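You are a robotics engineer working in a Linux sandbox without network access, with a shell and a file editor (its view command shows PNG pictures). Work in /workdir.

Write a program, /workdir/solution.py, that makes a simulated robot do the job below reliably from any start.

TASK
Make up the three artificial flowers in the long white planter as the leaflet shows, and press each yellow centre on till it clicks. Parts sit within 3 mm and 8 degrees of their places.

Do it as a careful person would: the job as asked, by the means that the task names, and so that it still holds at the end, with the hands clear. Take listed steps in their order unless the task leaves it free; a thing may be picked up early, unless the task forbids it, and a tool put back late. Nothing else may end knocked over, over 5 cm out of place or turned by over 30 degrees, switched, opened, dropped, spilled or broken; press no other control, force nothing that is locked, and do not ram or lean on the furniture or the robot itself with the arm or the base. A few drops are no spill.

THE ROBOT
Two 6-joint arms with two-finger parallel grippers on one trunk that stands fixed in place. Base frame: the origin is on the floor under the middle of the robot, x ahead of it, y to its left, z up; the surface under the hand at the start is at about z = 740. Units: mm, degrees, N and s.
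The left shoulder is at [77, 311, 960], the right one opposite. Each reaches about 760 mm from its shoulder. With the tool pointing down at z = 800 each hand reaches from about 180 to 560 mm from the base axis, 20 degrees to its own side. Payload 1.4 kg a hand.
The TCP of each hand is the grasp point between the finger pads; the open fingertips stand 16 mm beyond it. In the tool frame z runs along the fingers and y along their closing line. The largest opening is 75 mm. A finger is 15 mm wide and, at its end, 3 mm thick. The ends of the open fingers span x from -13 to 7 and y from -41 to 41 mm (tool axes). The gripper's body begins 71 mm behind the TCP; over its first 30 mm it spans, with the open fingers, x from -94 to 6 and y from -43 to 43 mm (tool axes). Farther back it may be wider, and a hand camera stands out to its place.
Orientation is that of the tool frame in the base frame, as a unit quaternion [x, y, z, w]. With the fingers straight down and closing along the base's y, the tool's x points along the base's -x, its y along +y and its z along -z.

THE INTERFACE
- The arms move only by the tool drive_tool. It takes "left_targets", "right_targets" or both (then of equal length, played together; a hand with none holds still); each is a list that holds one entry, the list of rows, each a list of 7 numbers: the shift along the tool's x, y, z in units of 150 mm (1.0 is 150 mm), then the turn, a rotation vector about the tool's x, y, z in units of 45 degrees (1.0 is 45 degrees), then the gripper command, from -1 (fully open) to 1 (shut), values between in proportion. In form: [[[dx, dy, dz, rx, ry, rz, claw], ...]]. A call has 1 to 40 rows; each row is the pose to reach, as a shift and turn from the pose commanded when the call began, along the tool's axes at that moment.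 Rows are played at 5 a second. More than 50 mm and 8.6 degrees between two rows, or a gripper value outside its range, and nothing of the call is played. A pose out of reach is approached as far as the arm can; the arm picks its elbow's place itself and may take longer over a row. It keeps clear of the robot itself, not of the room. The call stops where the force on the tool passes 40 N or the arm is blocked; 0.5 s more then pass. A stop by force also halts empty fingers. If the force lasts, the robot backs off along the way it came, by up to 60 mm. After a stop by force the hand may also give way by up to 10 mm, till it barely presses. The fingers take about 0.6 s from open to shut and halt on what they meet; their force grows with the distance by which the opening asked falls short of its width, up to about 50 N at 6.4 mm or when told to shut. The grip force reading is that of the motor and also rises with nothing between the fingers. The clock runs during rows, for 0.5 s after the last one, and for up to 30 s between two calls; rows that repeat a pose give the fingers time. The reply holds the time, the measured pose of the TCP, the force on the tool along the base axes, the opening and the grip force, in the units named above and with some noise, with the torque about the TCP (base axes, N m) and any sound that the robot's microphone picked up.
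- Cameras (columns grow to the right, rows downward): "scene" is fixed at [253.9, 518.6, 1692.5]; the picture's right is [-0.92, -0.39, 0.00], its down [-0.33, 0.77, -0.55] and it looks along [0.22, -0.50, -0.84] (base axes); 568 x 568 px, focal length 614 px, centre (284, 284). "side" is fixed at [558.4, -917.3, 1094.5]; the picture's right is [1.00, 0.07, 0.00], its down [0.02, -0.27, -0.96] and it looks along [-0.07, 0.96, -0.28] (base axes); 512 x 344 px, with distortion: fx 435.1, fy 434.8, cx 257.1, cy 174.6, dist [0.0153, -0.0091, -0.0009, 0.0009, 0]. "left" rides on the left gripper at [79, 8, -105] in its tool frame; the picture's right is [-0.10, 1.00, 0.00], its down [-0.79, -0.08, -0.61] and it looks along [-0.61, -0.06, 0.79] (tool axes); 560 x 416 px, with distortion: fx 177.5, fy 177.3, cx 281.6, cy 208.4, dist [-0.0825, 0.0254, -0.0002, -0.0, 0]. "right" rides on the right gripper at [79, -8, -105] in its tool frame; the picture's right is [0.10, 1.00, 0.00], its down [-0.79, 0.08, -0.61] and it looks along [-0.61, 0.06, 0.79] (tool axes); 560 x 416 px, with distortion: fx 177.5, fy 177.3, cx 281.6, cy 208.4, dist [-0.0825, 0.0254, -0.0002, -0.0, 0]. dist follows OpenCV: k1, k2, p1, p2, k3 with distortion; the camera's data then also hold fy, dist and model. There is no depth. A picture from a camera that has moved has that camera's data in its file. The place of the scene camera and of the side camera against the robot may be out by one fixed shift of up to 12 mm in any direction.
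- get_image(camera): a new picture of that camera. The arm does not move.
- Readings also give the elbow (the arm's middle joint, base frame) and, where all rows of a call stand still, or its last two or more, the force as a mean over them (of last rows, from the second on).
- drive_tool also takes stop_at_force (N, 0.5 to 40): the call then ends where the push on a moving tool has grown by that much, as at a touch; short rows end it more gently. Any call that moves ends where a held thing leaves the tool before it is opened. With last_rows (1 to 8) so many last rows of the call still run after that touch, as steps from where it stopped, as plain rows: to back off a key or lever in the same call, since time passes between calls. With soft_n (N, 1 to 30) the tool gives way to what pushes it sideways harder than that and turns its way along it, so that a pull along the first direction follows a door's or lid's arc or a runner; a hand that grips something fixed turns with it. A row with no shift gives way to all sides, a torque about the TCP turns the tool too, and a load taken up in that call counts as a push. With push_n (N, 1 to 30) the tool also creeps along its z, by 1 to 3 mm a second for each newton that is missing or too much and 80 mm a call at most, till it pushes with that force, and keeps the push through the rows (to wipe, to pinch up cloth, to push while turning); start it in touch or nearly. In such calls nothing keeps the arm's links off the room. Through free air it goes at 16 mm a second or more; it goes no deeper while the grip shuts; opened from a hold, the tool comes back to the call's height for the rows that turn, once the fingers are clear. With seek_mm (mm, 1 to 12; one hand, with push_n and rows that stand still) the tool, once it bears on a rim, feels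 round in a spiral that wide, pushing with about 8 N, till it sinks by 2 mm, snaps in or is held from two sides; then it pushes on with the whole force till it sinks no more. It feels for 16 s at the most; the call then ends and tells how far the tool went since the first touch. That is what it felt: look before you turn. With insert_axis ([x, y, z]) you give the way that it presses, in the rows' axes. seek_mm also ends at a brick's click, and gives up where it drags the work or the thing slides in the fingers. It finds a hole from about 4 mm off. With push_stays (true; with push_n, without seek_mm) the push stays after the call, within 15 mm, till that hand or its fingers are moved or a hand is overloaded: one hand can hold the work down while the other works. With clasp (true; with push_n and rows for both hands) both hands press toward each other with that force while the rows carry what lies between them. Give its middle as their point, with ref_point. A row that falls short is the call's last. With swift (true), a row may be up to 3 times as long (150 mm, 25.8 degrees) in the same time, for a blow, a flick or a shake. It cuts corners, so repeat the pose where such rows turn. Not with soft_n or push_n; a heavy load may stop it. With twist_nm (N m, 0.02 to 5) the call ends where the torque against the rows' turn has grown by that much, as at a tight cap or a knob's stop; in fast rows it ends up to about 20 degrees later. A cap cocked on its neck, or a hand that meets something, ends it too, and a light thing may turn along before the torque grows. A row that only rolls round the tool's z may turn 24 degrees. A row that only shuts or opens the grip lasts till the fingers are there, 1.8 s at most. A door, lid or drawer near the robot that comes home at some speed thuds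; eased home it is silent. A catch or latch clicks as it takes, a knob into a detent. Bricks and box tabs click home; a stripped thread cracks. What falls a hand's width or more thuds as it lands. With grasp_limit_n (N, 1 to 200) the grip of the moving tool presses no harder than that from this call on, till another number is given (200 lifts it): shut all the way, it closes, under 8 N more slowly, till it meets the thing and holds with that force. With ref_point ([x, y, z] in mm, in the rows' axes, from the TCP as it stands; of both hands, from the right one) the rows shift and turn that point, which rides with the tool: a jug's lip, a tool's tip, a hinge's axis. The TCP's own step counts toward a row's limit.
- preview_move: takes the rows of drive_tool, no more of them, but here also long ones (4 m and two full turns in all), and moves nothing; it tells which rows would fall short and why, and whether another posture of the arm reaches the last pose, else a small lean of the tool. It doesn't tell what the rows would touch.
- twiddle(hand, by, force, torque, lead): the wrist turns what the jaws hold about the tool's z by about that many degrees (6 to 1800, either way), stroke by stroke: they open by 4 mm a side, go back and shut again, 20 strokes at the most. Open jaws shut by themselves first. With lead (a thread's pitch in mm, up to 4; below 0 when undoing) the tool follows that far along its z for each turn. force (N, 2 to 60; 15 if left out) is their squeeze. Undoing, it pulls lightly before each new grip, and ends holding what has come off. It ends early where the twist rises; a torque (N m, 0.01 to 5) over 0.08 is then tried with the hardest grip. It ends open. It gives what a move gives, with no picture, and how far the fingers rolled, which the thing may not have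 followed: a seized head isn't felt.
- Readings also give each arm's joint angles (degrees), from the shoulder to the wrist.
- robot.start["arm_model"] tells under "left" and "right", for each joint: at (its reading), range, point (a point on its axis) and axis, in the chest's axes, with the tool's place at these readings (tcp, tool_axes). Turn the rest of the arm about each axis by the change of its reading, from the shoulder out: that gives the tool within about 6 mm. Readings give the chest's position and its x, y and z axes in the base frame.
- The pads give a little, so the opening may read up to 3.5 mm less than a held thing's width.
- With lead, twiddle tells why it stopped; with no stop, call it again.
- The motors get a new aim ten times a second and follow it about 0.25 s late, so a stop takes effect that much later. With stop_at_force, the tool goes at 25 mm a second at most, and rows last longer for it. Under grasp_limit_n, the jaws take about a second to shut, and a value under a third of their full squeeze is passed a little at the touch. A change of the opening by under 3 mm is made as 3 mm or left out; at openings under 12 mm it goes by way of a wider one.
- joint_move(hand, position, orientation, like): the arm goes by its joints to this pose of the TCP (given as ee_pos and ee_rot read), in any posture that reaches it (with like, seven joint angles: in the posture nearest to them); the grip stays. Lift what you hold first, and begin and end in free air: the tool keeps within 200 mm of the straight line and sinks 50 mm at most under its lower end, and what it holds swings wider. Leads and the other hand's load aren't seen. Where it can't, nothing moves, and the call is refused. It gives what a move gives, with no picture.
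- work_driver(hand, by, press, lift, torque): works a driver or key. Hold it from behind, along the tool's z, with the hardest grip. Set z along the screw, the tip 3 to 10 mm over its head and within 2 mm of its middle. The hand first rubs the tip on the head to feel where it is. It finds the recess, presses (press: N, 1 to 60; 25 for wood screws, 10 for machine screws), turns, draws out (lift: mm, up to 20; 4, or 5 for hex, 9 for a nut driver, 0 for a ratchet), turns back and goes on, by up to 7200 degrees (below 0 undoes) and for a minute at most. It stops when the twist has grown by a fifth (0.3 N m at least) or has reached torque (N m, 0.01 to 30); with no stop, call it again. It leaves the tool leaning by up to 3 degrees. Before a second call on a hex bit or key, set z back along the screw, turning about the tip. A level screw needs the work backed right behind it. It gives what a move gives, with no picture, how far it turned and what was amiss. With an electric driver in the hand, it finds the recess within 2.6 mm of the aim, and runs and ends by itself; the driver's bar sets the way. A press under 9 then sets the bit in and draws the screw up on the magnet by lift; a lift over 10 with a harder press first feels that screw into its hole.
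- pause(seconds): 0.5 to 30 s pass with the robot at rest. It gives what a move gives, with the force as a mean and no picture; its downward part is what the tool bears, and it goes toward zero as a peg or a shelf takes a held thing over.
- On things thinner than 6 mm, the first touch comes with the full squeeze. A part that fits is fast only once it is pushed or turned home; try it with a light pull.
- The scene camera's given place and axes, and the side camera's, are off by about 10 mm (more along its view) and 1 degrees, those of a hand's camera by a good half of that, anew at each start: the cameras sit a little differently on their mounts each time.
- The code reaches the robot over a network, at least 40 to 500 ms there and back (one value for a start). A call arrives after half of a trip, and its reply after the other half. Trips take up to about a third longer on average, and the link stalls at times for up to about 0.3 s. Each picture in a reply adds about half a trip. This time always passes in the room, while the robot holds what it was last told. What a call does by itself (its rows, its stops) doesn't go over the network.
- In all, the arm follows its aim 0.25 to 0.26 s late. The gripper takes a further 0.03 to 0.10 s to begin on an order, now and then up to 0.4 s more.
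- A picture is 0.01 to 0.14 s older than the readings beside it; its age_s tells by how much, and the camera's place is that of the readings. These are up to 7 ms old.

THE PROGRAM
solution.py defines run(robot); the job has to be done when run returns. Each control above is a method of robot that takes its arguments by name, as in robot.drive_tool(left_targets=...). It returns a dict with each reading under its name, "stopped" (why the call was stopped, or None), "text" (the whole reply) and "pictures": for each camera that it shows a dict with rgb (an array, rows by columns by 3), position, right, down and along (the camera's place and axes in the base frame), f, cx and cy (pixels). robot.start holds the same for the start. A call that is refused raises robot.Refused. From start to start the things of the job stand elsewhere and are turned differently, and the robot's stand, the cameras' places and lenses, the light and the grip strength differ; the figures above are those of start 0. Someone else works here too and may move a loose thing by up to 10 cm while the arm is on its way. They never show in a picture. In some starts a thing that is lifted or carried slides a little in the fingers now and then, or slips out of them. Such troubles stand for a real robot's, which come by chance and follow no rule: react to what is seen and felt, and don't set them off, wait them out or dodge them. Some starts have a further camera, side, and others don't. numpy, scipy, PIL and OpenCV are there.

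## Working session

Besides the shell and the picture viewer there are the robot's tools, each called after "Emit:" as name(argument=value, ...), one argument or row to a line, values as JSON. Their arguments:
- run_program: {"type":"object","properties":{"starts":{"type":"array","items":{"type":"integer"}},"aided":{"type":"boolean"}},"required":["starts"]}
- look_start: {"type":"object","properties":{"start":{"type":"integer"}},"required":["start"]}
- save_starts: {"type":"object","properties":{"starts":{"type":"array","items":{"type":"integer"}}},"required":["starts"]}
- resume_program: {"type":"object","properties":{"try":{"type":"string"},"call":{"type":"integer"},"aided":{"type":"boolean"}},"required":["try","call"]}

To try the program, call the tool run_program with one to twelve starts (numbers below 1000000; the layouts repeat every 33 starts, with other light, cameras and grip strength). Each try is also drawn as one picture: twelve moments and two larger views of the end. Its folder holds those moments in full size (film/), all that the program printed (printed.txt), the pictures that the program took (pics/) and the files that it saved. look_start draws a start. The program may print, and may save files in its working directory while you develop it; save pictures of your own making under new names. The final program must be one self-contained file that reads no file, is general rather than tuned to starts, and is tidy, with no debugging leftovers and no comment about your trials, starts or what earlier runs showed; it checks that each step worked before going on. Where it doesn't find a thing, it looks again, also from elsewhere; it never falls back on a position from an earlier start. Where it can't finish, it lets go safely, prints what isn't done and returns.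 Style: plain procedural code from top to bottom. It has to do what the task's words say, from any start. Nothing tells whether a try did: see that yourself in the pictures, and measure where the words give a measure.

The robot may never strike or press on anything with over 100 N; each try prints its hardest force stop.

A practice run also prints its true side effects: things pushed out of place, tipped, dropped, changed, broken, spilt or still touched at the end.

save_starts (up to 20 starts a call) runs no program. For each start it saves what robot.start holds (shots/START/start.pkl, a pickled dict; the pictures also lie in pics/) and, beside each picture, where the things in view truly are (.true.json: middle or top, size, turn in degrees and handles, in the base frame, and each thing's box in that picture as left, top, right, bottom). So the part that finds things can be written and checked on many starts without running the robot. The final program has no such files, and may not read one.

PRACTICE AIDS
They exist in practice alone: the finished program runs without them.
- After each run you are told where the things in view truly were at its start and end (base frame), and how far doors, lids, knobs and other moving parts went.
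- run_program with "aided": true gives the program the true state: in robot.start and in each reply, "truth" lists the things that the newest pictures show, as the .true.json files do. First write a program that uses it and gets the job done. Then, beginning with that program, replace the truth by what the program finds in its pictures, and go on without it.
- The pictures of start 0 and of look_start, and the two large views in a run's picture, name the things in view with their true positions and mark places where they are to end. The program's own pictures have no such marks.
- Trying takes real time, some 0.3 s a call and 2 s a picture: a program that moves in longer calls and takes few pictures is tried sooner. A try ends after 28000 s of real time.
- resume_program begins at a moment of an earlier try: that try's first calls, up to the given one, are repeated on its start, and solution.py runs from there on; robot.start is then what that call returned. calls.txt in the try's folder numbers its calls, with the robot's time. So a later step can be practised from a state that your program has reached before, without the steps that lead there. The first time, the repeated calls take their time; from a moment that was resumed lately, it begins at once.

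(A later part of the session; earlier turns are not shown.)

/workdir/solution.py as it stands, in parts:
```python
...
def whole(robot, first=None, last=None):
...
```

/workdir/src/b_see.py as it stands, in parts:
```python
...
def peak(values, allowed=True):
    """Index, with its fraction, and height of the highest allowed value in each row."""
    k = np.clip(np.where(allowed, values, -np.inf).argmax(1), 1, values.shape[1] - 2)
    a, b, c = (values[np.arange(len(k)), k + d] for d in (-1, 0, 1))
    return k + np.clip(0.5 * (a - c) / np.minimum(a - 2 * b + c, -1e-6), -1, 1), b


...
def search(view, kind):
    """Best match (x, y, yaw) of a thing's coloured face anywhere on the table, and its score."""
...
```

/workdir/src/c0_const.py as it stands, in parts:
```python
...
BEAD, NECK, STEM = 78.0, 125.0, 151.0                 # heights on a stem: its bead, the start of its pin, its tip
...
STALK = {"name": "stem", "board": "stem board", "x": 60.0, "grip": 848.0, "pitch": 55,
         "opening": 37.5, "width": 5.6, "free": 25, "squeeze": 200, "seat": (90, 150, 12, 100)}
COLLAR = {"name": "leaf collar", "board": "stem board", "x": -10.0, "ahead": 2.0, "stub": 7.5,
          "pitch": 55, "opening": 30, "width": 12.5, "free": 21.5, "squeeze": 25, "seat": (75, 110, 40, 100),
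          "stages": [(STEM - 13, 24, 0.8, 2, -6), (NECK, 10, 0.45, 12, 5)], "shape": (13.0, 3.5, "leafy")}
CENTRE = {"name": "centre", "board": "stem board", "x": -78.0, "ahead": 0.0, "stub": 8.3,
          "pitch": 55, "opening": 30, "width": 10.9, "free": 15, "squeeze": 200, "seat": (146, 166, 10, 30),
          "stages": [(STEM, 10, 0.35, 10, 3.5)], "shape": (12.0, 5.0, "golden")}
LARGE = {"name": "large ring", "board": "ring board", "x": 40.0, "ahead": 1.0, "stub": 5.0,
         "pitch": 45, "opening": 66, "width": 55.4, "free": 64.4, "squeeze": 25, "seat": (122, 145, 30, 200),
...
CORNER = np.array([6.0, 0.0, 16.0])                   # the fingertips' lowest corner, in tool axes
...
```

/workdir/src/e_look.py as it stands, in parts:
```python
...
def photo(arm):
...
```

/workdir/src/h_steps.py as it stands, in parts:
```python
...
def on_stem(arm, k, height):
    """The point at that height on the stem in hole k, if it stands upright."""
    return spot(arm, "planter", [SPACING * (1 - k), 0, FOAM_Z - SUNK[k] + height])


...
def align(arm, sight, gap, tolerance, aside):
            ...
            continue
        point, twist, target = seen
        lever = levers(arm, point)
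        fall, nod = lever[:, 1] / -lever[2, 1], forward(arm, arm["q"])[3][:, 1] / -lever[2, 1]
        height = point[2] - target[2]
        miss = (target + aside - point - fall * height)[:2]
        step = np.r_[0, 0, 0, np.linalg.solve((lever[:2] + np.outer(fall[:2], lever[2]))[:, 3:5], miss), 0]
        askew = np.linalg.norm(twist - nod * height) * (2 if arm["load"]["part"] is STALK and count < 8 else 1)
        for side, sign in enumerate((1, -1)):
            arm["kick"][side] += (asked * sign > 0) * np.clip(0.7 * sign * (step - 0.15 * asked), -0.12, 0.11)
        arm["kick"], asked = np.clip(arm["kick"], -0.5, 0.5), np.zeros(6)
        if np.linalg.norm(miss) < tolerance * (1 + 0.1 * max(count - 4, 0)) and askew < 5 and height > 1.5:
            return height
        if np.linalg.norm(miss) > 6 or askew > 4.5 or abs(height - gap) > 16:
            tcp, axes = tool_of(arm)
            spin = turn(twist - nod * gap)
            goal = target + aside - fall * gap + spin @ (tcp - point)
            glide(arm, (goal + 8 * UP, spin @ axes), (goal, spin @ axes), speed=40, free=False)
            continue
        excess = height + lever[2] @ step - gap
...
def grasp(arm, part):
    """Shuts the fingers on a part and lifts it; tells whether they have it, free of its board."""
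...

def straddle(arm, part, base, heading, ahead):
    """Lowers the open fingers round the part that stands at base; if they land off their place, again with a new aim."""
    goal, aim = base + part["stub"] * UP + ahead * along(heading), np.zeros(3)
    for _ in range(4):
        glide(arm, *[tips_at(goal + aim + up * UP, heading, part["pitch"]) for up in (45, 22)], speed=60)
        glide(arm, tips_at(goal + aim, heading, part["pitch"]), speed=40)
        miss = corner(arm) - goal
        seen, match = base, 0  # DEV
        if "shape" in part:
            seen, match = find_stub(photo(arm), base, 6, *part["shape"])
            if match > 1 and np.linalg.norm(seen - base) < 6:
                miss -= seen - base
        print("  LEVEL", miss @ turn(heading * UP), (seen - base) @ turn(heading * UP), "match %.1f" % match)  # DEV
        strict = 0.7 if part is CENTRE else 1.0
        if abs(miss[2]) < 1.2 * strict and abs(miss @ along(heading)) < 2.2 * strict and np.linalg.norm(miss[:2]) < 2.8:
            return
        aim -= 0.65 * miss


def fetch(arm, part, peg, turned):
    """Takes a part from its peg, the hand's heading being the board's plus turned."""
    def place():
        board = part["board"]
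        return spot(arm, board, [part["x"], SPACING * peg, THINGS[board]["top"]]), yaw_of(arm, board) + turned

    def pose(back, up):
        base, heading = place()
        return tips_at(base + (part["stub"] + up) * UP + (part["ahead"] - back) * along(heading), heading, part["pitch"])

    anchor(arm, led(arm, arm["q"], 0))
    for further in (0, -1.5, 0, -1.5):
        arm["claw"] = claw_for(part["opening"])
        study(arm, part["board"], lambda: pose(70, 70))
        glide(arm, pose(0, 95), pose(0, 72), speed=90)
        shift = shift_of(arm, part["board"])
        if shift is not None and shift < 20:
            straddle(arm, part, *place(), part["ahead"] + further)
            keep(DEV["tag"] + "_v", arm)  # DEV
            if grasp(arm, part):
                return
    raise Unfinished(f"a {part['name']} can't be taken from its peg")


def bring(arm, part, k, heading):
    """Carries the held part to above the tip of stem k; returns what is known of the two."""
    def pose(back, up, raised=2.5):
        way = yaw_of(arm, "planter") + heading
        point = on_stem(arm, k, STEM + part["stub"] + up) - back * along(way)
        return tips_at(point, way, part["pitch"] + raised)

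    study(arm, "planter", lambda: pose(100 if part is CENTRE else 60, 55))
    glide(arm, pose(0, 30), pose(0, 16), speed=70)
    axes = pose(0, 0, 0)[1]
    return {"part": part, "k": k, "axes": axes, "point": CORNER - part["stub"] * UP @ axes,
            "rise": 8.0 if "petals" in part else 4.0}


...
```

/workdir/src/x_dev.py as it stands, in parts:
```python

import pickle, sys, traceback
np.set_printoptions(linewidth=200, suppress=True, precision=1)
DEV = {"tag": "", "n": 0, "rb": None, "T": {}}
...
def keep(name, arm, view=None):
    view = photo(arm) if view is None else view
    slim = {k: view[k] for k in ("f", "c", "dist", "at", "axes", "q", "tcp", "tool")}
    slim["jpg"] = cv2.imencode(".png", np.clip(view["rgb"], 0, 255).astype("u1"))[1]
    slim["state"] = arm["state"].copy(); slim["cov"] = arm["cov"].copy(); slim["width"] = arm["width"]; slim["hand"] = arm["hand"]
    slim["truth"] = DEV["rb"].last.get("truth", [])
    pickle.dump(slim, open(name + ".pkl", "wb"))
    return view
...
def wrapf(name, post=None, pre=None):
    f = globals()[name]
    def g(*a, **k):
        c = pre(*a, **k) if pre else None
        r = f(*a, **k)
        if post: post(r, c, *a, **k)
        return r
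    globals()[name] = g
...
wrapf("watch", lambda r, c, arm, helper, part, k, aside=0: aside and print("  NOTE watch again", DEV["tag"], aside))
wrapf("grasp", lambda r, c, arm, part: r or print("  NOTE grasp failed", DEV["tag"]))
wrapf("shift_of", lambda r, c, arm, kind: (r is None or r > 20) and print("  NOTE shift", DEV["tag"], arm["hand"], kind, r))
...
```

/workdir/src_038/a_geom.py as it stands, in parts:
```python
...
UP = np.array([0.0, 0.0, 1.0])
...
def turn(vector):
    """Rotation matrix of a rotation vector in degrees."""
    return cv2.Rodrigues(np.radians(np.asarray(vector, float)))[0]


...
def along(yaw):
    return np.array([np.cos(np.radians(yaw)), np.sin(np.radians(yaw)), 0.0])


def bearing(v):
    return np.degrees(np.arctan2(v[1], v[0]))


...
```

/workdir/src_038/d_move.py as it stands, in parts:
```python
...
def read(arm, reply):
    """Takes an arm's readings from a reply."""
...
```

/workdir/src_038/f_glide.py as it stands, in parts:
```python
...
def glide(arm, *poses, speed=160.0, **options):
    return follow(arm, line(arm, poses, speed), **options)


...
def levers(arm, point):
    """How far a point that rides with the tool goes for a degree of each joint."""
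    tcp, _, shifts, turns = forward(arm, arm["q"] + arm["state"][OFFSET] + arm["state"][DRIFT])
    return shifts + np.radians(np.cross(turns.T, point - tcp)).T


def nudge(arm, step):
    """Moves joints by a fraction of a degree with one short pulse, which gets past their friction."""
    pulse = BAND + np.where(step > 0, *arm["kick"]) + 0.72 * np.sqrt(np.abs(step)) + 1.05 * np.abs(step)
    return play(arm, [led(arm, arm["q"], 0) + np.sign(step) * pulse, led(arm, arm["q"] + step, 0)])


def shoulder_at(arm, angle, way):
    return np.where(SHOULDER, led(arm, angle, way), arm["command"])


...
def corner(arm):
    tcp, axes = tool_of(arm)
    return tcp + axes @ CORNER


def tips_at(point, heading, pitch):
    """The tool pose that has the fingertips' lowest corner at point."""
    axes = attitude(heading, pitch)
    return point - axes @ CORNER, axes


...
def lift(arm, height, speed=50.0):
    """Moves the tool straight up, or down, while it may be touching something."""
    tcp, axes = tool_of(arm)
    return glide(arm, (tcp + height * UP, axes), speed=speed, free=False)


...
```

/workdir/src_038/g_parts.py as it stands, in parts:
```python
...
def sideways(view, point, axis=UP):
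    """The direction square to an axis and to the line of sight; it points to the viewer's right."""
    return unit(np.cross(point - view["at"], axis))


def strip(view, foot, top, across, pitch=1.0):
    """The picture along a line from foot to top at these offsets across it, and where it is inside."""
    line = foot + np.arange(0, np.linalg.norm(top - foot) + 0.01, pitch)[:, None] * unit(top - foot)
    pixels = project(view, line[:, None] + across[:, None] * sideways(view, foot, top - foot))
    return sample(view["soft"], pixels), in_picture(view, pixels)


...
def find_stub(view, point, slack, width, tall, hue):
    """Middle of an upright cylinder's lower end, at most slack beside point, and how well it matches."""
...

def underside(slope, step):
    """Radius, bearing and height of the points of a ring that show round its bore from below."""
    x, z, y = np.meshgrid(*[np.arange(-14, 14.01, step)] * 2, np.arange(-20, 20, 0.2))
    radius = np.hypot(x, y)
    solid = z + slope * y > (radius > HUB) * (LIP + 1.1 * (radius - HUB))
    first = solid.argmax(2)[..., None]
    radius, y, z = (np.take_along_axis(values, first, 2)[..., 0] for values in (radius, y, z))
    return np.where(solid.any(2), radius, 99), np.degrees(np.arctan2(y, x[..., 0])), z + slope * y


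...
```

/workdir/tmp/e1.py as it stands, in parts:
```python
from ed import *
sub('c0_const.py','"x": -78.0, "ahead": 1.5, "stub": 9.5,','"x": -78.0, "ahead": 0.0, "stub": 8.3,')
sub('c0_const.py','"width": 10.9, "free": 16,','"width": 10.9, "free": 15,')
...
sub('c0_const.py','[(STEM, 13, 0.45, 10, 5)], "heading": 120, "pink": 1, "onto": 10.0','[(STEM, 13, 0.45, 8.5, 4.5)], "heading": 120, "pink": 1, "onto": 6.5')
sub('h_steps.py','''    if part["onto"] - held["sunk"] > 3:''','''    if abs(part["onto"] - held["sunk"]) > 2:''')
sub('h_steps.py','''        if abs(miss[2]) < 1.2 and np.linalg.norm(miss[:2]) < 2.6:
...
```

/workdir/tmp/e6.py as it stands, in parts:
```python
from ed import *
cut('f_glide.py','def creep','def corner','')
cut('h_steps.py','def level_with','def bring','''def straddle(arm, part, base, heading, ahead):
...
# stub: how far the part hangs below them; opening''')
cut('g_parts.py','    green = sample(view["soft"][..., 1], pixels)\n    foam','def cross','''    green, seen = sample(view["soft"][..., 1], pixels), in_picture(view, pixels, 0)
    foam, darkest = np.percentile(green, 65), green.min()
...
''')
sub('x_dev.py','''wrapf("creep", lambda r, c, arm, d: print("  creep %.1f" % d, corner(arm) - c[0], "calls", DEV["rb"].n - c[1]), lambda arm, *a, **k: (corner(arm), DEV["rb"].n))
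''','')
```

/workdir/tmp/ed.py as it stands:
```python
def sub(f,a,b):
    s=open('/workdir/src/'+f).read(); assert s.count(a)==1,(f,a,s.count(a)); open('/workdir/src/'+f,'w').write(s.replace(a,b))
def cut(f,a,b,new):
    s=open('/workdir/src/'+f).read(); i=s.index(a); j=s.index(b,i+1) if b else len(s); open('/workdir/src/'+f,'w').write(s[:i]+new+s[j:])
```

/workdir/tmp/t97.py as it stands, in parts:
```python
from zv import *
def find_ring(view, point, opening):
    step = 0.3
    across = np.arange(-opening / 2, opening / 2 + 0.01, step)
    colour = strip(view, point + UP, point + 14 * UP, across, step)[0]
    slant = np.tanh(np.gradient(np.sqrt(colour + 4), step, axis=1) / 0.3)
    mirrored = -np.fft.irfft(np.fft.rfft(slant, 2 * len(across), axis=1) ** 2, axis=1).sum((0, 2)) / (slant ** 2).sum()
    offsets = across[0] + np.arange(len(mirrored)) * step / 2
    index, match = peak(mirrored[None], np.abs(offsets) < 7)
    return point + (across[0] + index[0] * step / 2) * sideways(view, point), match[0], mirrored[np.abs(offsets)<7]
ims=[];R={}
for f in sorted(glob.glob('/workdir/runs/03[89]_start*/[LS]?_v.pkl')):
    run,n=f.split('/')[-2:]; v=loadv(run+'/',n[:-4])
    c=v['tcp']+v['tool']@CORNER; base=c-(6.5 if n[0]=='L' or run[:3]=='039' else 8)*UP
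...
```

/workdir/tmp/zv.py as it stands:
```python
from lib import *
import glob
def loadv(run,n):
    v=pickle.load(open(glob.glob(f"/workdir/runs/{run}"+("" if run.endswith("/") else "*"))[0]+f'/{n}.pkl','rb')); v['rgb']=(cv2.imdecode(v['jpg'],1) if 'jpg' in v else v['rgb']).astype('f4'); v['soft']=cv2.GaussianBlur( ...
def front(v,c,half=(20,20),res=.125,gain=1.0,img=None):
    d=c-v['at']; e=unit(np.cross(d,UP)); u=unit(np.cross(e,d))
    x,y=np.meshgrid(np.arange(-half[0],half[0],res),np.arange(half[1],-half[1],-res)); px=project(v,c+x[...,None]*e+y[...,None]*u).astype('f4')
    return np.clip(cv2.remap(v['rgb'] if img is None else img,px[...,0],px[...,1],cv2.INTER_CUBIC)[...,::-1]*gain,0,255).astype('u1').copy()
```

View /workdir/tmp/v.png

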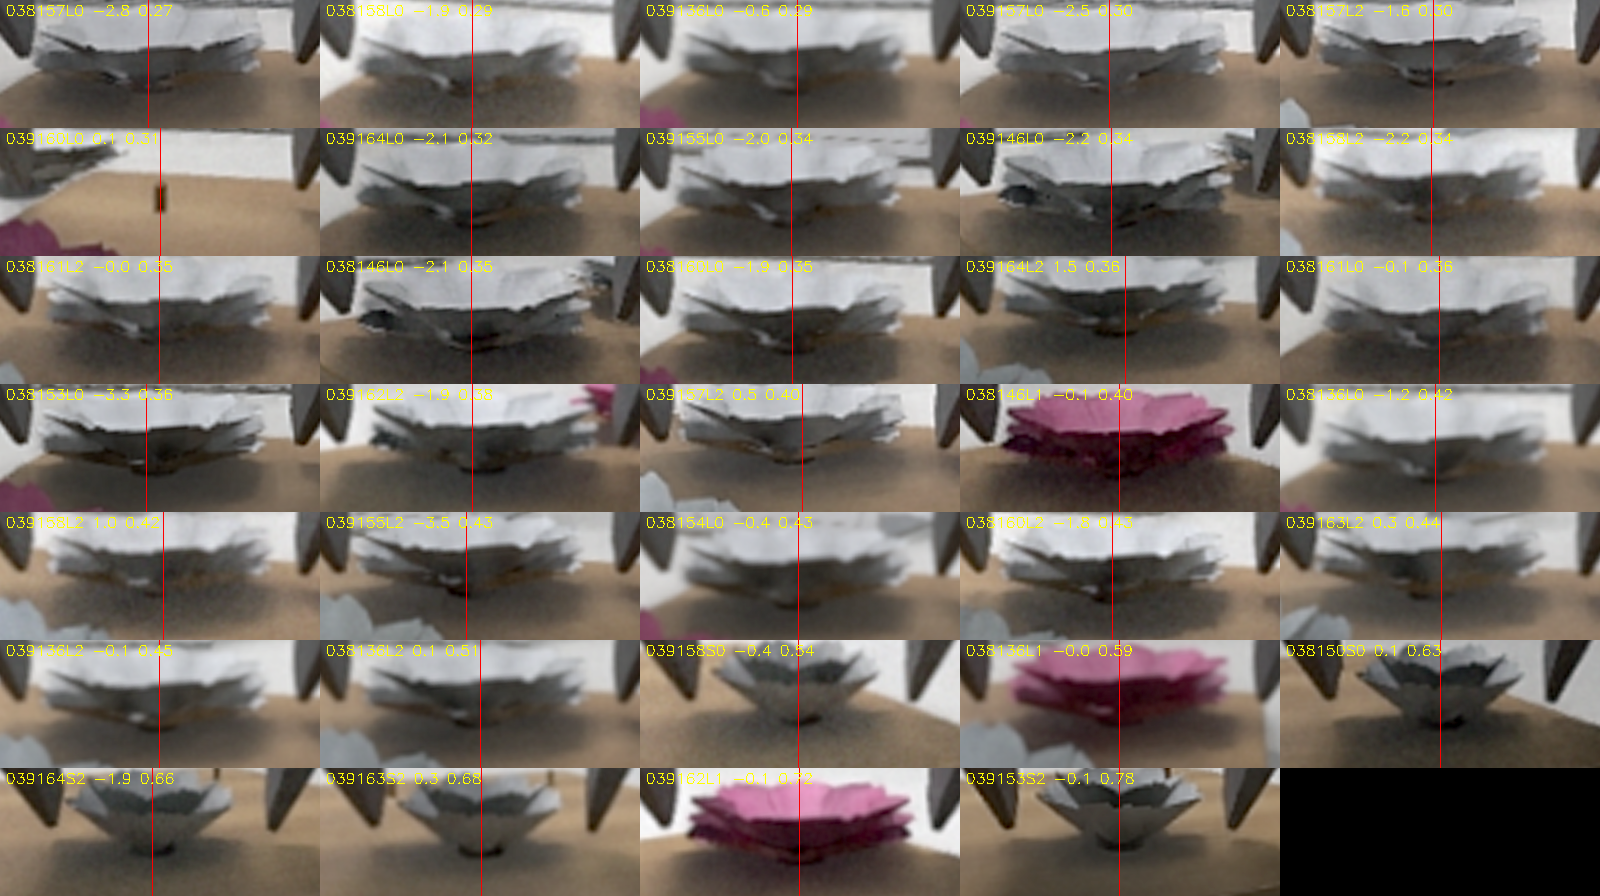

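```bash
cd /workdir/tmp; cat > e2.py <<'E'
from ed import *
sub('g_parts.py','''def underside(slope, step):''','''def find_ring(view, point, opening):
    """How far to the right of point a ring stands between the open fingers, told from its mirror symmetry."""
    step = 0.3
    across = np.arange(-opening / 2, opening / 2 + 0.01, step)
    colour = strip(view, point - 5 * UP, point + 8 * UP, across, step)[0]
    slant = np.tanh(np.gradient(np.sqrt(colour + 4), step, axis=1) / 0.3)
    mirrored = -np.fft.irfft(np.fft.rfft(slant, 2 * len(across), axis=1) ** 2, axis=1).sum((0, 2))
    offsets = across[0] + np.arange(len(mirrored)) * step / 2
    return across[0] + peak(mirrored[None], np.abs(offsets) < 7)[0][0] * step / 2


def underside(slope, step):''')
cut('h_steps.py','def straddle(','def fetch(','''def sight_peg(arm, part, base):
    """Where the part stands that is expected at base, seen between the open fingers; None if it isn't seen."""
    view = photo(arm)
    if "petals" in part:
        right = sideways(view, base)
        return base + ((corner(arm) - base) @ right + find_ring(view, corner(arm), arm["width"])) * right
    seen, match = find_stub(view, base, 8, *part["shape"])
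    DEV["match"] = match  # DEV
    return seen if match > 0.8 and abs(seen[2] - base[2]) < 6 else None


def straddle(arm, part, base, heading):
    """Lowers the open fingers round the part that stands at base and centres them on it; tells whether it could."""
    grip, aim = part["stub"] * UP + part["ahead"] * along(heading), base
    for _ in range(3):
        glide(arm, *[tips_at(aim + grip + up * UP, heading, part["pitch"]) for up in (45, 22)], speed=60)
        glide(arm, tips_at(aim + grip, heading, part["pitch"]), speed=40)
        asked = np.zeros(6)
        for count in range(7):
            seen = sight_peg(arm, part, base)
            if seen is None:
                print("  NOTE peg not seen", DEV["tag"], DEV["match"]); keep(f"{DEV['tag']}_n{DEV['rb'].n}", arm)  # DEV
                return False
            miss, lever = seen + grip - corner(arm), levers(arm, corner(arm))
            step = np.r_[0, 0, 0, np.linalg.lstsq(lever[:, 3:5], miss, rcond=None)[0], 0]
            learn(arm, asked, step)
            rest, asked = miss - lever @ step, step * (np.abs(step) * np.linalg.norm(lever, axis=0) > 0.7 + 0.1 * count)
            print("  LEVEL", count, -miss @ turn(heading * UP), (seen - base) @ turn(heading * UP), "rest %.1f match %.1f" % (np.linalg.norm(rest), DEV.pop("match", 0)))  # DEV
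            if np.linalg.norm(rest) > 2 or np.linalg.norm(miss) > 10:
                break
            if not asked.any():
                return True
            nudge(arm, asked)
        aim = aim + 0.7 * rest
    return False


''')
sub('h_steps.py','for further in (0, -1.5, 0, -1.5):','for _ in range(4):')
sub('h_steps.py','''        if shift is not None and shift < 20:
            straddle(arm, part, *place(), part["ahead"] + further)
            keep(DEV["tag"] + "_v", arm)  # DEV
            if grasp(arm, part):
                return
''','''        if shift is not None and shift < 20:
            if not straddle(arm, part, *place()):
                lift(arm, 45)
            elif grasp(arm, part):
                return
''')
sub('h_steps.py','''        for side, sign in enumerate((1, -1)):
            arm["kick"][side] += (asked * sign > 0) * np.clip(0.7 * sign * (step - 0.15 * asked), -0.12, 0.11)
        arm["kick"], asked = np.clip(arm["kick"], -0.5, 0.5), np.zeros(6)
''','''        learn(arm, asked, step)
        asked = np.zeros(6)
''')
sub('f_glide.py','def shoulder_at(','''def learn(arm, asked, left):
    """Makes later nudges stronger or weaker by what was left of the last one."""
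    for side, sign in enumerate((1, -1)):
        arm["kick"][side] += (asked * sign > 0) * np.clip(0.7 * sign * (left - 0.15 * asked), -0.12, 0.11)
    arm["kick"] = np.clip(arm["kick"], -0.5, 0.5)


def shoulder_at(''')
sub('c0_const.py','"x": 40.0, "ahead": 1.0, "stub": 5.0,','"x": 40.0, "ahead": -2.0, "stub": 3.5,')
sub('h_steps.py','''        point = on_stem(arm, k, STEM + part["stub"] + up) - back * along(way)''','''        point = on_stem(arm, k, STEM + part["stub"] + up) + (part["ahead"] - 3 - back) * along(way)''')
sub('h_steps.py','''    return {"part": part, "k": k, "axes": axes, "point": CORNER - part["stub"] * UP @ axes,
            "rise": 8.0 if "petals" in part else 4.0}''','''    point = CORNER - (part["stub"] * UP + part["ahead"] * along(bearing(axes[:, 2]))) @ axes
    return {"part": part, "k": k, "axes": axes, "point": point, "rise": 8.0 if "petals" in part else 4.0}''')
sub('x_dev.py','''wrapf("grasp", lambda r, c, arm, part: r or print("  NOTE grasp failed", DEV["tag"]))''','''wrapf("grasp", lambda r, c, arm, part: r or print("  NOTE grasp failed", DEV["tag"]), lambda arm, part: part is STALK or keep(DEV["tag"] + "_v" + "'" * len(glob.glob(DEV["tag"] + "_v*")), arm))
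wrapf("straddle", lambda r, c, *a: r or print("  NOTE straddle failed", DEV["tag"]))''')
sub('x_dev.py','import pickle, sys, traceback','import glob, pickle, sys, traceback')
E
python e2.py; cd ..; grep -h LEVEL runs/039*/out.txt | grep -v "match 0.0" | awk '{print $NF}' | sort -n | head -12 | tr '\n' ' '; python tmp/sum2.py 039 >/dev/null; for r in 136:Y2 155:Y1 164:C0; do bash tmp/blk.sh 039 ${r%:*} ${r#*:} | grep -B6 "grasp failed"; done
```

```text
2.0 2.0 2.0 2.1 2.1 2.2 2.2 2.2 2.2 2.5 2.6 2.7  LEVEL [-2.5 0.9 -3.3] [-0.1 -1.3 3.2] match 3.2
 LEVEL [5.7 0.4 4.7] [-0. -0.2 2.] match 3.1
 LEVEL [1.2 -0.3 0.5] [-0. -0.4 3.] match 3.5
 claw 0 0.0 (473 369 770 y94 t0)
 claw 30 30.0 (474 369 770 y92 t0)
 lift 30.0 [2.9 -0.3 36.] w 30.0 (474 369 770 y92 t0)
 NOTE grasp failed Y2
 LEVEL [3.6 -1.3 3.8] [-0. -0.8 1.2] match 3.6
 LEVEL [-2.9 1.8 -2.3] [-0. -0.8 1.5] match 3.8
 LEVEL [2.6 -0.1 2.1] [-0. -1.5 1.] match 3.9
 claw 0 0.0 (474 256 770 y100 t0)
 claw 30 29.9 (474 256 770 y100 t0)
 lift 30.0 [3.9 -0.3 34.4] w 29.9 (474 256 770 y100 t0)
 NOTE grasp failed Y1
 LEVEL [3.9 0.9 0.3] [-0. -1.2 0.] match 4.9
 LEVEL [-1.6 -2.3 -1.8] [0. 0.6 -0.5] match 5.2
 LEVEL [2.4 0.6 3.3] [-0. -0.5 -0.5] match 4.9
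 claw 0 0.0 (537 246 772 y-10 t0)
 claw 30 30.0 (536 247 772 y-11 t0)
 lift 30.0 [1.1 -1. 30.1] w 30.0 (536 247 772 y-11 t0)
 NOTE grasp failed C0
```

```bash
cd /workdir/tmp; cat t77.py; cat > t98.py <<'E'
import glob,re,numpy as np
R=[]
for run,(st,ah) in (('038',(9.5,1.5)),('039',(8.3,0))):
  for f in sorted(glob.glob(f'/workdir/runs/{run}_start*/out.txt')):
    for b in open(f).read().split('===== ')[1:]:
        if b[0]!='Y': continue
        m=re.search(r'LEVEL \[([^\]]*)\] \[([^\]]*)\] match \S+\n\s+claw 0 (\S+)(.*\n.*\n.*\n.*)',b)
        if not m: continue
        a=[float(x) for x in m[1].split()]; s=[float(x) for x in m[2].split()]
        R.append((a[2]+st+.7*(a[0]+ah),f[14:17]+f[23:26],b[:2],a[0]+ah,a[2]+st,a[1],s[2],m[3],'FAIL' if 'failed' in m[4] else ''))
for r in sorted(R): print('%.1f %s %s f%.1f h%.1f s%.1f dz%.1f w%s %s'%r)
E
python t98.py
```

```text
from zv import *
ims=[]
for tag in sys.argv[2:]:
  for d in sorted(glob.glob(f'/workdir/runs/{sys.argv[1]}_start*')):
    r=d[14:]+'/'
    try: a=loadv(r,tag+'_a1'); w=loadv(r,tag+'_w1')
    except Exception: continue
    part=COLLAR if tag[0]=='C' else CENTRE
    ca=a['tcp']+a['tool']@CORNER; p=find_stub(w,ca-7.5*UP,10,*part['shape'])[0]
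    im=front(w,p+8*UP,(12,12),.12,1.0); im=(255*(im/255.)**.55).astype('u1'); cv2.putText(im,r[9:12]+tag,(5,195),0,.5,(0,255,255),1)
    for x in range(-6,7,2): cv2.line(im,(100+int(x/.12),165),(100+int(x/.12),175 if x else 185),(0,0,255),1)
    cv2.line(im,(100,0),(100,200),(255,255,0),1)
    ims.append(im)
grid(ims,8)
-0.4 039146 Y1 f-3.6 h2.1 s-1.2 dz2.0 w11.1 
2.9 039164 Y1 f-2.7 h4.8 s-1.2 dz0.5 w11.1 
4.6 039163 Y0 f-1.7 h5.8 s1.6 dz0.2 w11.2 
5.0 039164 Y0 f-1.6 h6.1 s0.8 dz0.2 w11.1 
5.9 039157 Y0 f-1.8 h7.2 s-1.2 dz0.0 w10.9 
6.9 039155 Y0 f-1.1 h7.7 s0.7 dz0.2 w11.0 
7.3 039163 Y1 f-0.3 h7.5 s1.1 dz0.8 w10.9 
7.3 039163 Y2 f-1.1 h8.1 s1.3 dz0.2 w10.9 
7.4 039157 Y2 f-0.5 h7.7 s-0.2 dz1.2 w10.6 
7.6 039146 Y2 f0.1 h7.5 s1.4 dz1.8 w10.9 
7.7 039146 Y0 f-0.7 h8.2 s0.4 dz1.5 w10.9 
7.7 039153 Y0 f-1.4 h8.7 s2.4 dz-0.5 w10.9 
7.8 039158 Y2 f0.0 h7.8 s0.8 dz1.0 w10.8 
7.8 039136 Y0 f-0.7 h8.3 s1.0 dz2.0 w10.8 
8.2 039162 Y0 f-0.1 h8.3 s0.7 dz1.0 w10.7 
8.4 039158 Y1 f-0.1 h8.5 s-0.2 dz0.0 w10.8 
8.4 039162 Y1 f0.9 h7.8 s-0.0 dz1.2 w10.7 
8.5 039136 Y1 f0.4 h8.2 s-0.2 dz3.2 w10.7 
8.6 039162 Y2 f0.4 h8.3 s-0.4 dz1.5 w10.7 
8.7 039155 Y2 f0.7 h8.2 s0.4 dz1.5 w10.8 
8.7 039157 Y1 f-0.4 h9.0 s-0.4 dz0.0 w10.6 
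8.7 039153 Y2 f0.9 h8.1 s1.1 dz0.0 w10.7 
8.8 039158 Y0 f0.1 h8.7 s0.1 dz-0.2 w10.8 
9.2 038154 Y0 f0.5 h8.9 s0.5 dz0.5 w10.8 
9.3 038154 Y2 f0.9 h8.7 s0.9 dz0.5 w10.8 
9.4 039164 Y2 f1.4 h8.4 s0.7 dz0.8 w10.6 
9.5 038153 Y0 f0.2 h9.4 s1.8 dz0.0 w10.7 
9.6 038150 Y0 f1.0 h8.9 s-0.1 dz0.8 w10.7 
9.6 038158 Y0 f0.0 h9.6 s0.2 dz-0.2 w10.8 
9.6 039136 Y2 f1.2 h8.8 s-0.3 dz3.0 w0.0 FAIL
9.8 038161 Y2 f1.8 h8.5 s0.1 dz1.5 w10.8 
10.0 038154 Y1 f1.7 h8.8 s2.0 dz0.8 w10.8 
10.0 038150 Y2 f2.0 h8.6 s-0.6 dz1.2 w0.0 FAIL
10.5 038158 Y2 f1.7 h9.3 s0.3 dz0.8 w0.0 FAIL
10.7 038146 Y0 f1.6 h9.6 s-1.0 dz1.0 w10.7 
11.3 038161 Y1 f2.4 h9.6 s1.0 dz0.5 w10.8 
11.4 039153 Y1 f2.0 h10.0 s-0.3 dz-0.2 w0.0 FAIL
11.8 038153 Y2 f1.8 h10.5 s1.1 dz-0.5 w0.0 FAIL
11.9 038161 Y0 f1.8 h10.6 s1.5 dz0.8 w0.0 FAIL
11.9 038146 Y1 f2.3 h10.3 s-0.5 dz1.2 w0.0 FAIL
11.9 038146 Y2 f2.2 h10.4 s0.6 dz1.5 w0.0 FAIL
12.2 038157 Y0 f2.7 h10.3 s0.8 dz0.2 w0.0 FAIL
12.2 039155 Y1 f2.6 h10.4 s-0.1 dz1.0 w0.0 FAIL
12.8 038150 Y1 f3.7 h10.2 s-0.8 dz1.0 w0.0 FAIL
```

```bash
cd /workdir/tmp; python - <<'E'
from ed import *
sub('c0_const.py','"x": -78.0, "ahead": 0.0, "stub": 8.3,','"x": -78.0, "ahead": -1.2, "stub": 8.4,')
sub('c0_const.py','"x": -10.0, "ahead": 2.0, "stub": 7.5,','"x": -10.0, "ahead": 1.5, "stub": 7.5,')
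E
cd ..; ./mk.sh <<'E'
def run(robot): whole(robot)
E
python -m py_compile solution.py; python -m pyflakes solution.py 2>/dev/null | head
```

```text
(no output)
```

Emit:
run_program(
  starts=[160,153,146,136,165,166,167,168],
  aided=true,
)

```text
start 160: the program ran to its end; ended at 1142 s after 740 calls; force stops 0; side effects: none; picture: runs/040_start160/film.png
truly, at the start (base frame, mm): flower planter middle [555.0, -44.0, 770.0], turned -79.0 degrees; flower stem middle [634.0, 362.0, 819.0], turned 99.0 degrees; leaf collar middle [565.0, 350.0, 772.0], turned 9.0 degrees; large petal ring middle [573.0, -320.0, 756.0], turned 96.0 degrees; small petal ring middle [496.0, -399.0, 757.0], turned 96.0 degrees; flower stem middle [645.0, 293.0, 819.0], turned 99.0 degrees; leaf collar middle [576.0, 281.0, 772.0], turned 9.0 degrees; large petal ring middle [580.0, -389.0, 756.0], turned 96.0 degrees; small petal ring middle [482.0, -259.0, 757.0], turned 96.0 degrees; flower stem middle [656.0, 224.0, 819.0], turned 99.0 degrees; leaf collar middle [587.0, 212.0, 772.0], turned 9.0 degrees; large petal ring middle [566.0, -250.0, 756.0], turned 96.0 degrees; small petal ring middle [489.0, -329.0, 757.0], turned 96.0 degrees; flower centre middle [498.0, 339.0, 770.0], turned 99.0 degrees; flower centre middle [509.0, 270.0, 770.0], turned 99.0 degrees; flower centre middle [520.0, 201.0, 770.0], turned 99.0 degrees
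truly, at the end (base frame, mm): flower planter middle [556.0, -45.0, 770.0], turned -79.0 degrees; flower stem middle [542.0, 23.0, 829.0], turned 71.0 degrees; leaf collar middle [542.0, 24.0, 839.0], turned 11.0 degrees; large petal ring middle [541.0, 24.0, 887.0], turned 127.0 degrees; small petal ring middle [569.0, -114.0, 897.0], turned 161.0 degrees; flower stem middle [555.0, -45.0, 849.0], turned 65.0 degrees; leaf collar middle [555.0, -44.0, 859.0], turned -44.0 degrees; large petal ring middle [554.0, -45.0, 907.0], turned 177.0 degrees; small petal ring middle [555.0, -45.0, 917.0], turned 162.0 degrees; flower stem middle [569.0, -113.0, 829.0], turned 59.0 degrees; leaf collar middle [568.0, -113.0, 839.0], turned 11.0 degrees; large petal ring middle [568.0, -113.0, 887.0], turned 127.0 degrees; small petal ring middle [541.0, 23.0, 897.0], turned 161.0 degrees; flower centre middle [542.0, 23.0, 906.0], turned 58.0 degrees; flower centre middle [555.0, -45.0, 926.0], turned 55.0 degrees; flower centre middle [569.0, -113.0, 906.0], turned 50.0 degrees

start 153: the program ran to its end; ended at 880 s after 731 calls; force stops 0; side effects: none; picture: runs/040_start153/film.png
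truly, at the start (base frame, mm): flower planter middle [523.0, -65.0, 770.0], turned -88.0 degrees; flower stem middle [614.0, 359.0, 819.0], turned 95.0 degrees; leaf collar middle [545.0, 352.0, 772.0], turned 5.0 degrees; large petal ring middle [585.0, -309.0, 756.0], turned 90.0 degrees; small petal ring middle [500.0, -380.0, 757.0], turned 90.0 degrees; flower stem middle [620.0, 289.0, 819.0], turned 95.0 degrees; leaf collar middle [551.0, 283.0, 772.0], turned 5.0 degrees; large petal ring middle [585.0, -379.0, 756.0], turned 90.0 degrees; small petal ring middle [500.0, -240.0, 757.0], turned 90.0 degrees; flower stem middle [626.0, 219.0, 819.0], turned 95.0 degrees; leaf collar middle [557.0, 213.0, 772.0], turned 5.0 degrees; large petal ring middle [585.0, -239.0, 756.0], turned 90.0 degrees; small petal ring middle [500.0, -310.0, 757.0], turned 90.0 degrees; flower centre middle [477.0, 347.0, 770.0], turned 95.0 degrees; flower centre middle [483.0, 277.0, 770.0], turned 95.0 degrees; flower centre middle [489.0, 207.0, 770.0], turned 95.0 degrees
truly, at the end (base frame, mm): flower planter middle [523.0, -65.0, 770.0], turned -88.0 degrees; flower stem middle [521.0, 5.0, 829.0], turned 59.0 degrees; leaf collar middle [520.0, 5.0, 839.0], turned 3.0 degrees; large petal ring middle [520.0, 5.0, 887.0], turned 118.0 degrees; small petal ring middle [525.0, -135.0, 897.0], turned 152.0 degrees; flower stem middle [523.0, -65.0, 849.0], turned 60.0 degrees; leaf collar middle [523.0, -64.0, 859.0], turned -53.0 degrees; large petal ring middle [523.0, -64.0, 907.0], turned 113.0 degrees; small petal ring middle [523.0, -65.0, 917.0], turned 92.0 degrees; flower stem middle [526.0, -135.0, 829.0], turned 63.0 degrees; leaf collar middle [525.0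, -134.0, 839.0], turned 3.0 degrees; large petal ring middle [525.0, -134.0, 887.0], turned 118.0 degrees; small petal ring middle [520.0, 5.0, 897.0], turned 152.0 degrees; flower centre middle [521.0, 5.0, 906.0], turned 57.0 degrees; flower centre middle [523.0, -65.0, 926.0], turned 53.0 degrees; flower centre middle [526.0, -135.0, 906.0], turned 48.0 degrees

start 146: the program ran to its end; ended at 982 s after 735 calls; force stops 0; side effects: none; picture: runs/040_start146/film.png
truly, at the start (base frame, mm): flower planter middle [544.0, -54.0, 770.0], turned -91.0 degrees; flower stem middle [661.0, 371.0, 819.0], turned 80.0 degrees; leaf collar middle [592.0, 383.0, 772.0], turned -10.0 degrees; large petal ring middle [557.0, -324.0, 756.0], turned 111.0 degrees; small petal ring middle [503.0, -421.0, 757.0], turned 111.0 degrees; flower stem middle [649.0, 302.0, 819.0], turned 80.0 degrees; leaf collar middle [580.0, 314.0, 772.0], turned -10.0 degrees; large petal ring middle [582.0, -389.0, 756.0], turned 111.0 degrees; small petal ring middle [453.0, -290.0, 757.0], turned 111.0 degrees; flower stem middle [636.0, 233.0, 819.0], turned 80.0 degrees; leaf collar middle [567.0, 245.0, 772.0], turned -10.0 degrees; large petal ring middle [532.0, -259.0, 756.0], turned 111.0 degrees; small petal ring middle [478.0, -355.0, 757.0], turned 111.0 degrees; flower centre middle [525.0, 395.0, 770.0], turned 80.0 degrees; flower centre middle [513.0, 326.0, 770.0], turned 80.0 degrees; flower centre middle [501.0, 258.0, 770.0], turned 80.0 degrees
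truly, at the end (base frame, mm): flower planter middle [544.0, -54.0, 770.0], turned -91.0 degrees; flower stem middle [544.0, 15.0, 829.0], turned 43.0 degrees; leaf collar middle [544.0, 16.0, 839.0], turned -1.0 degrees; large petal ring middle [543.0, 15.0, 887.0], turned 167.0 degrees; small petal ring middle [542.0, -124.0, 897.0], turned 150.0 degrees; flower stem middle [543.0, -54.0, 849.0], turned 43.0 degrees; leaf collar middle [543.0, -54.0, 859.0], turned -56.0 degrees; large petal ring middle [542.0, -54.0, 907.0], turned 170.0 degrees; small petal ring middle [543.0, -54.0, 917.0], turned 149.0 degrees; flower stem middle [543.0, -124.0, 829.0], turned 43.0 degrees; leaf collar middle [543.0, -124.0, 839.0], turned 2.0 degrees; large petal ring middle [542.0, -124.0, 887.0], turned 168.0 degrees; small petal ring middle [544.0, 15.0, 897.0], turned 150.0 degrees; flower centre middle [544.0, 15.0, 906.0], turned 58.0 degrees; flower centre middle [543.0, -54.0, 926.0], turned 54.0 degrees; flower centre middle [543.0, -124.0, 906.0], turned 47.0 degrees

start 136: the program ran to its end; ended at 1003 s after 736 calls; force stops 0; side effects: none; picture: runs/040_start136/film.png
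truly, at the start (base frame, mm): flower planter middle [531.0, -31.0, 770.0], turned -93.0 degrees; flower stem middle [611.0, 378.0, 819.0], turned 94.0 degrees; leaf collar middle [541.0, 373.0, 772.0], turned 4.0 degrees; large petal ring middle [585.0, -309.0, 756.0], turned 90.0 degrees; small petal ring middle [500.0, -380.0, 757.0], turned 90.0 degrees; flower stem middle [616.0, 308.0, 819.0], turned 94.0 degrees; leaf collar middle [546.0, 303.0, 772.0], turned 4.0 degrees; large petal ring middle [585.0, -379.0, 756.0], turned 90.0 degrees; small petal ring middle [500.0, -240.0, 757.0], turned 90.0 degrees; flower stem middle [621.0, 238.0, 819.0], turned 94.0 degrees; leaf collar middle [551.0, 233.0, 772.0], turned 4.0 degrees; large petal ring middle [585.0, -239.0, 756.0], turned 90.0 degrees; small petal ring middle [500.0, -310.0, 757.0], turned 90.0 degrees; flower centre middle [473.0, 368.0, 770.0], turned 94.0 degrees; flower centre middle [478.0, 299.0, 770.0], turned 94.0 degrees; flower centre middle [483.0, 229.0, 770.0], turned 94.0 degrees
truly, at the end (base frame, mm): flower planter middle [531.0, -32.0, 770.0], turned -93.0 degrees; flower stem middle [534.0, 38.0, 829.0], turned 56.0 degrees; leaf collar middle [534.0, 39.0, 839.0], turned -2.0 degrees; large petal ring middle [534.0, 39.0, 887.0], turned 113.0 degrees; small petal ring middle [527.0, -101.0, 897.0], turned 146.0 degrees; flower stem middle [531.0, -31.0, 849.0], turned 57.0 degrees; leaf collar middle [531.0, -32.0, 859.0], turned -58.0 degrees; large petal ring middle [530.0, -31.0, 907.0], turned 112.0 degrees; small petal ring middle [530.0, -31.0, 917.0], turned 86.0 degrees; flower stem middle [527.0, -101.0, 829.0], turned 56.0 degrees; leaf collar middle [527.0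, -101.0, 839.0], turned -1.0 degrees; large petal ring middle [526.0, -100.0, 887.0], turned 114.0 degrees; small petal ring middle [534.0, 38.0, 897.0], turned 146.0 degrees; flower centre middle [534.0, 38.0, 906.0], turned 59.0 degrees; flower centre middle [531.0, -31.0, 926.0], turned 55.0 degrees; flower centre middle [527.0, -101.0, 906.0], turned 49.0 degrees

start 165: the program ran to its end; ended at 1068 s after 734 calls; force stops 0; side effects: none; picture: runs/040_start165/film.png
truly, at the start (base frame, mm): flower planter middle [531.0, -54.0, 770.0], turned -84.0 degrees; flower stem middle [647.0, 336.0, 819.0], turned 60.0 degrees; leaf collar middle [587.0, 371.0, 772.0], turned -30.0 degrees; large petal ring middle [570.0, -323.0, 756.0], turned 93.0 degrees; small petal ring middle [489.0, -398.0, 757.0], turned 93.0 degrees; flower stem middle [612.0, 275.0, 819.0], turned 60.0 degrees; leaf collar middle [551.0, 310.0, 772.0], turned -30.0 degrees; large petal ring middle [574.0, -393.0, 756.0], turned 93.0 degrees; small petal ring middle [482.0, -258.0, 757.0], turned 93.0 degrees; flower stem middle [576.0, 215.0, 819.0], turned 60.0 degrees; leaf collar middle [516.0, 250.0, 772.0], turned -30.0 degrees; large petal ring middle [567.0, -253.0, 756.0], turned 93.0 degrees; small petal ring middle [485.0, -328.0, 757.0], turned 93.0 degrees; flower centre middle [528.0, 405.0, 770.0], turned 60.0 degrees; flower centre middle [493.0, 345.0, 770.0], turned 60.0 degrees; flower centre middle [457.0, 285.0, 770.0], turned 60.0 degrees
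truly, at the end (base frame, mm): flower planter middle [531.0, -54.0, 770.0], turned -84.0 degrees; flower stem middle [524.0, 16.0, 829.0], turned 29.0 degrees; leaf collar middle [524.0, 16.0, 839.0], turned 5.0 degrees; large petal ring middle [523.0, 16.0, 887.0], turned 121.0 degrees; small petal ring middle [538.0, -123.0, 897.0], turned 151.0 degrees; flower stem middle [531.0, -54.0, 849.0], turned 31.0 degrees; leaf collar middle [531.0, -53.0, 859.0], turned -49.0 degrees; large petal ring middle [530.0, -54.0, 907.0], turned 170.0 degrees; small petal ring middle [531.0, -54.0, 917.0], turned 95.0 degrees; flower stem middle [538.0, -123.0, 829.0], turned 33.0 degrees; leaf collar middle [538.0, -123.0, 839.0], turned 6.0 degrees; large petal ring middle [537.0, -122.0, 887.0], turned 122.0 degrees; small petal ring middle [524.0, 16.0, 897.0], turned 152.0 degrees; flower centre middle [524.0, 16.0, 906.0], turned 58.0 degrees; flower centre middle [531.0, -54.0, 926.0], turned 54.0 degrees; flower centre middle [538.0, -123.0, 906.0], turned 49.0 degrees

start 166: the program ran to its end; ended at 914 s after 702 calls; force stops 0; side effects: none; picture: runs/040_start166/film.png
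truly, at the start (base frame, mm): flower planter middle [546.0, -64.0, 770.0], turned -92.0 degrees; flower stem middle [611.0, 405.0, 819.0], turned 99.0 degrees; leaf collar middle [541.0, 394.0, 772.0], turned 9.0 degrees; large petal ring middle [585.0, -323.0, 756.0], turned 87.0 degrees; small petal ring middle [495.0, -389.0, 757.0], turned 87.0 degrees; flower stem middle [621.0, 335.0, 819.0], turned 99.0 degrees; leaf collar middle [552.0, 324.0, 772.0], turned 9.0 degrees; large petal ring middle [580.0, -393.0, 756.0], turned 87.0 degrees; small petal ring middle [504.0, -249.0, 757.0], turned 87.0 degrees; flower stem middle [632.0, 266.0, 819.0], turned 99.0 degrees; leaf collar middle [563.0, 255.0, 772.0], turned 9.0 degrees; large petal ring middle [589.0, -253.0, 756.0], turned 87.0 degrees; small petal ring middle [500.0, -319.0, 757.0], turned 87.0 degrees; flower centre middle [474.0, 383.0, 770.0], turned 99.0 degrees; flower centre middle [485.0, 314.0, 770.0], turned 99.0 degrees; flower centre middle [496.0, 245.0, 770.0], turned 99.0 degrees
truly, at the end (base frame, mm): flower planter middle [547.0, -65.0, 770.0], turned -92.0 degrees; flower stem middle [550.0, 5.0, 829.0], turned 54.0 degrees; leaf collar middle [550.0, 5.0, 839.0], turned -1.0 degrees; large petal ring middle [549.0, 6.0, 887.0], turned 114.0 degrees; small petal ring middle [544.0, -135.0, 897.0], turned 148.0 degrees; flower stem middle [547.0, -65.0, 849.0], turned 60.0 degrees; leaf collar middle [547.0, -64.0, 859.0], turned -56.0 degrees; large petal ring middle [546.0, -64.0, 907.0], turned 113.0 degrees; small petal ring middle [547.0, -65.0, 917.0], turned 87.0 degrees; flower stem middle [545.0, -135.0, 829.0], turned 56.0 degrees; leaf collar middle [545.0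, -134.0, 839.0], turned 1.0 degrees; large petal ring middle [544.0, -134.0, 887.0], turned 114.0 degrees; small petal ring middle [550.0, 5.0, 897.0], turned 88.0 degrees; flower centre middle [550.0, 5.0, 906.0], turned 59.0 degrees; flower centre middle [547.0, -64.0, 926.0], turned 54.0 degrees; flower centre middle [545.0, -135.0, 906.0], turned 49.0 degrees

start 167: the program ran to its end; ended at 353 s after 281 calls; force stops 0; side effects: none; picture: runs/040_start167/film.png
truly, at the start (base frame, mm): flower planter middle [533.0, -47.0, 770.0], turned -100.0 degrees; flower stem middle [608.0, 382.0, 819.0], turned 113.0 degrees; leaf collar middle [543.0, 354.0, 772.0], turned 23.0 degrees; large petal ring middle [549.0, -321.0, 756.0], turned 96.0 degrees; small petal ring middle [472.0, -400.0, 757.0], turned 96.0 degrees; flower stem middle [635.0, 317.0, 819.0], turned 113.0 degrees; leaf collar middle [570.0, 290.0, 772.0], turned 23.0 degrees; large petal ring middle [556.0, -391.0, 756.0], turned 96.0 degrees; small petal ring middle [458.0, -261.0, 757.0], turned 96.0 degrees; flower stem middle [662.0, 252.0, 819.0], turned 113.0 degrees; leaf collar middle [597.0, 225.0, 772.0], turned 23.0 degrees; large petal ring middle [542.0, -251.0, 756.0], turned 96.0 degrees; small petal ring middle [465.0, -330.0, 757.0], turned 96.0 degrees; flower centre middle [480.0, 328.0, 770.0], turned 113.0 degrees; flower centre middle [508.0, 263.0, 770.0], turned 113.0 degrees; flower centre middle [535.0, 199.0, 770.0], turned 113.0 degrees
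truly, at the end (base frame, mm): flower planter middle [534.0, -47.0, 770.0], turned -100.0 degrees; flower stem middle [546.0, 22.0, 829.0], turned 72.0 degrees; leaf collar middle [643.0, 131.0, 750.0], turned 126.0 degrees; large petal ring middle [549.0, -321.0, 756.0], turned 96.0 degrees; small petal ring middle [472.0, -400.0, 757.0], turned 96.0 degrees; flower stem middle [533.0, -47.0, 849.0], turned 74.0 degrees; leaf collar middle [533.0, -47.0, 859.0], turned -65.0 degrees; large petal ring middle [556.0, -391.0, 756.0], turned 96.0 degrees; small petal ring middle [458.0, -261.0, 757.0], turned 96.0 degrees; flower stem middle [522.0, -117.0, 829.0], turned 73.0 degrees; leaf collar middle [522.0, -116.0, 839.0], turned -10.0 degrees; large petal ring middle [542.0, -251.0, 756.0], turned 96.0 degrees; small petal ring middle [465.0, -330.0, 757.0], turned 96.0 degrees; flower centre middle [480.0, 328.0, 770.0], turned 113.0 degrees; flower centre middle [507.0, 263.0, 770.0], turned 113.0 degrees; flower centre middle [534.0, 200.0, 770.0], turned 113.0 degrees

start 168: the program ran to its end; ended at 1101 s after 770 calls; force stops 0; side effects: none; picture: runs/040_start168/film.png
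truly, at the start (base frame, mm): flower planter middle [547.0, -34.0, 770.0], turned -83.0 degrees; flower stem middle [619.0, 346.0, 819.0], turned 97.0 degrees; leaf collar middle [550.0, 337.0, 772.0], turned 7.0 degrees; large petal ring middle [572.0, -317.0, 756.0], turned 89.0 degrees; small petal ring middle [486.0, -387.0, 757.0], turned 89.0 degrees; flower stem middle [627.0, 276.0, 819.0], turned 97.0 degrees; leaf collar middle [558.0, 268.0, 772.0], turned 7.0 degrees; large petal ring middle [571.0, -387.0, 756.0], turned 89.0 degrees; small petal ring middle [488.0, -247.0, 757.0], turned 89.0 degrees; flower stem middle [636.0, 207.0, 819.0], turned 97.0 degrees; leaf collar middle [566.0, 198.0, 772.0], turned 7.0 degrees; large petal ring middle [573.0, -247.0, 756.0], turned 89.0 degrees; small petal ring middle [487.0, -317.0, 757.0], turned 89.0 degrees; flower centre middle [482.0, 330.0, 770.0], turned 97.0 degrees; flower centre middle [490.0, 260.0, 770.0], turned 97.0 degrees; flower centre middle [499.0, 191.0, 770.0], turned 97.0 degrees
truly, at the end (base frame, mm): flower planter middle [547.0, -34.0, 770.0], turned -83.0 degrees; flower stem middle [539.0, 36.0, 829.0], turned 63.0 degrees; leaf collar middle [538.0, 36.0, 839.0], turned -17.0 degrees; large petal ring middle [538.0, 36.0, 887.0], turned 122.0 degrees; small petal ring middle [555.0, -103.0, 897.0], turned 155.0 degrees; flower stem middle [547.0, -34.0, 849.0], turned 66.0 degrees; leaf collar middle [547.0, -33.0, 859.0], turned -48.0 degrees; large petal ring middle [546.0, -33.0, 907.0], turned 119.0 degrees; small petal ring middle [547.0, -34.0, 917.0], turned 97.0 degrees; flower stem middle [556.0, -103.0, 829.0], turned 67.0 degrees; leaf collar middle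 [556.0, -103.0, 839.0], turned 7.0 degrees; large petal ring middle [555.0, -102.0, 887.0], turned 123.0 degrees; small petal ring middle [538.0, 36.0, 897.0], turned 155.0 degrees; flower centre middle [539.0, 36.0, 906.0], turned 60.0 degrees; flower centre middle [547.0, -34.0, 926.0], turned 57.0 degrees; flower centre middle [556.0, -103.0, 906.0], turned 51.0 degrees
```

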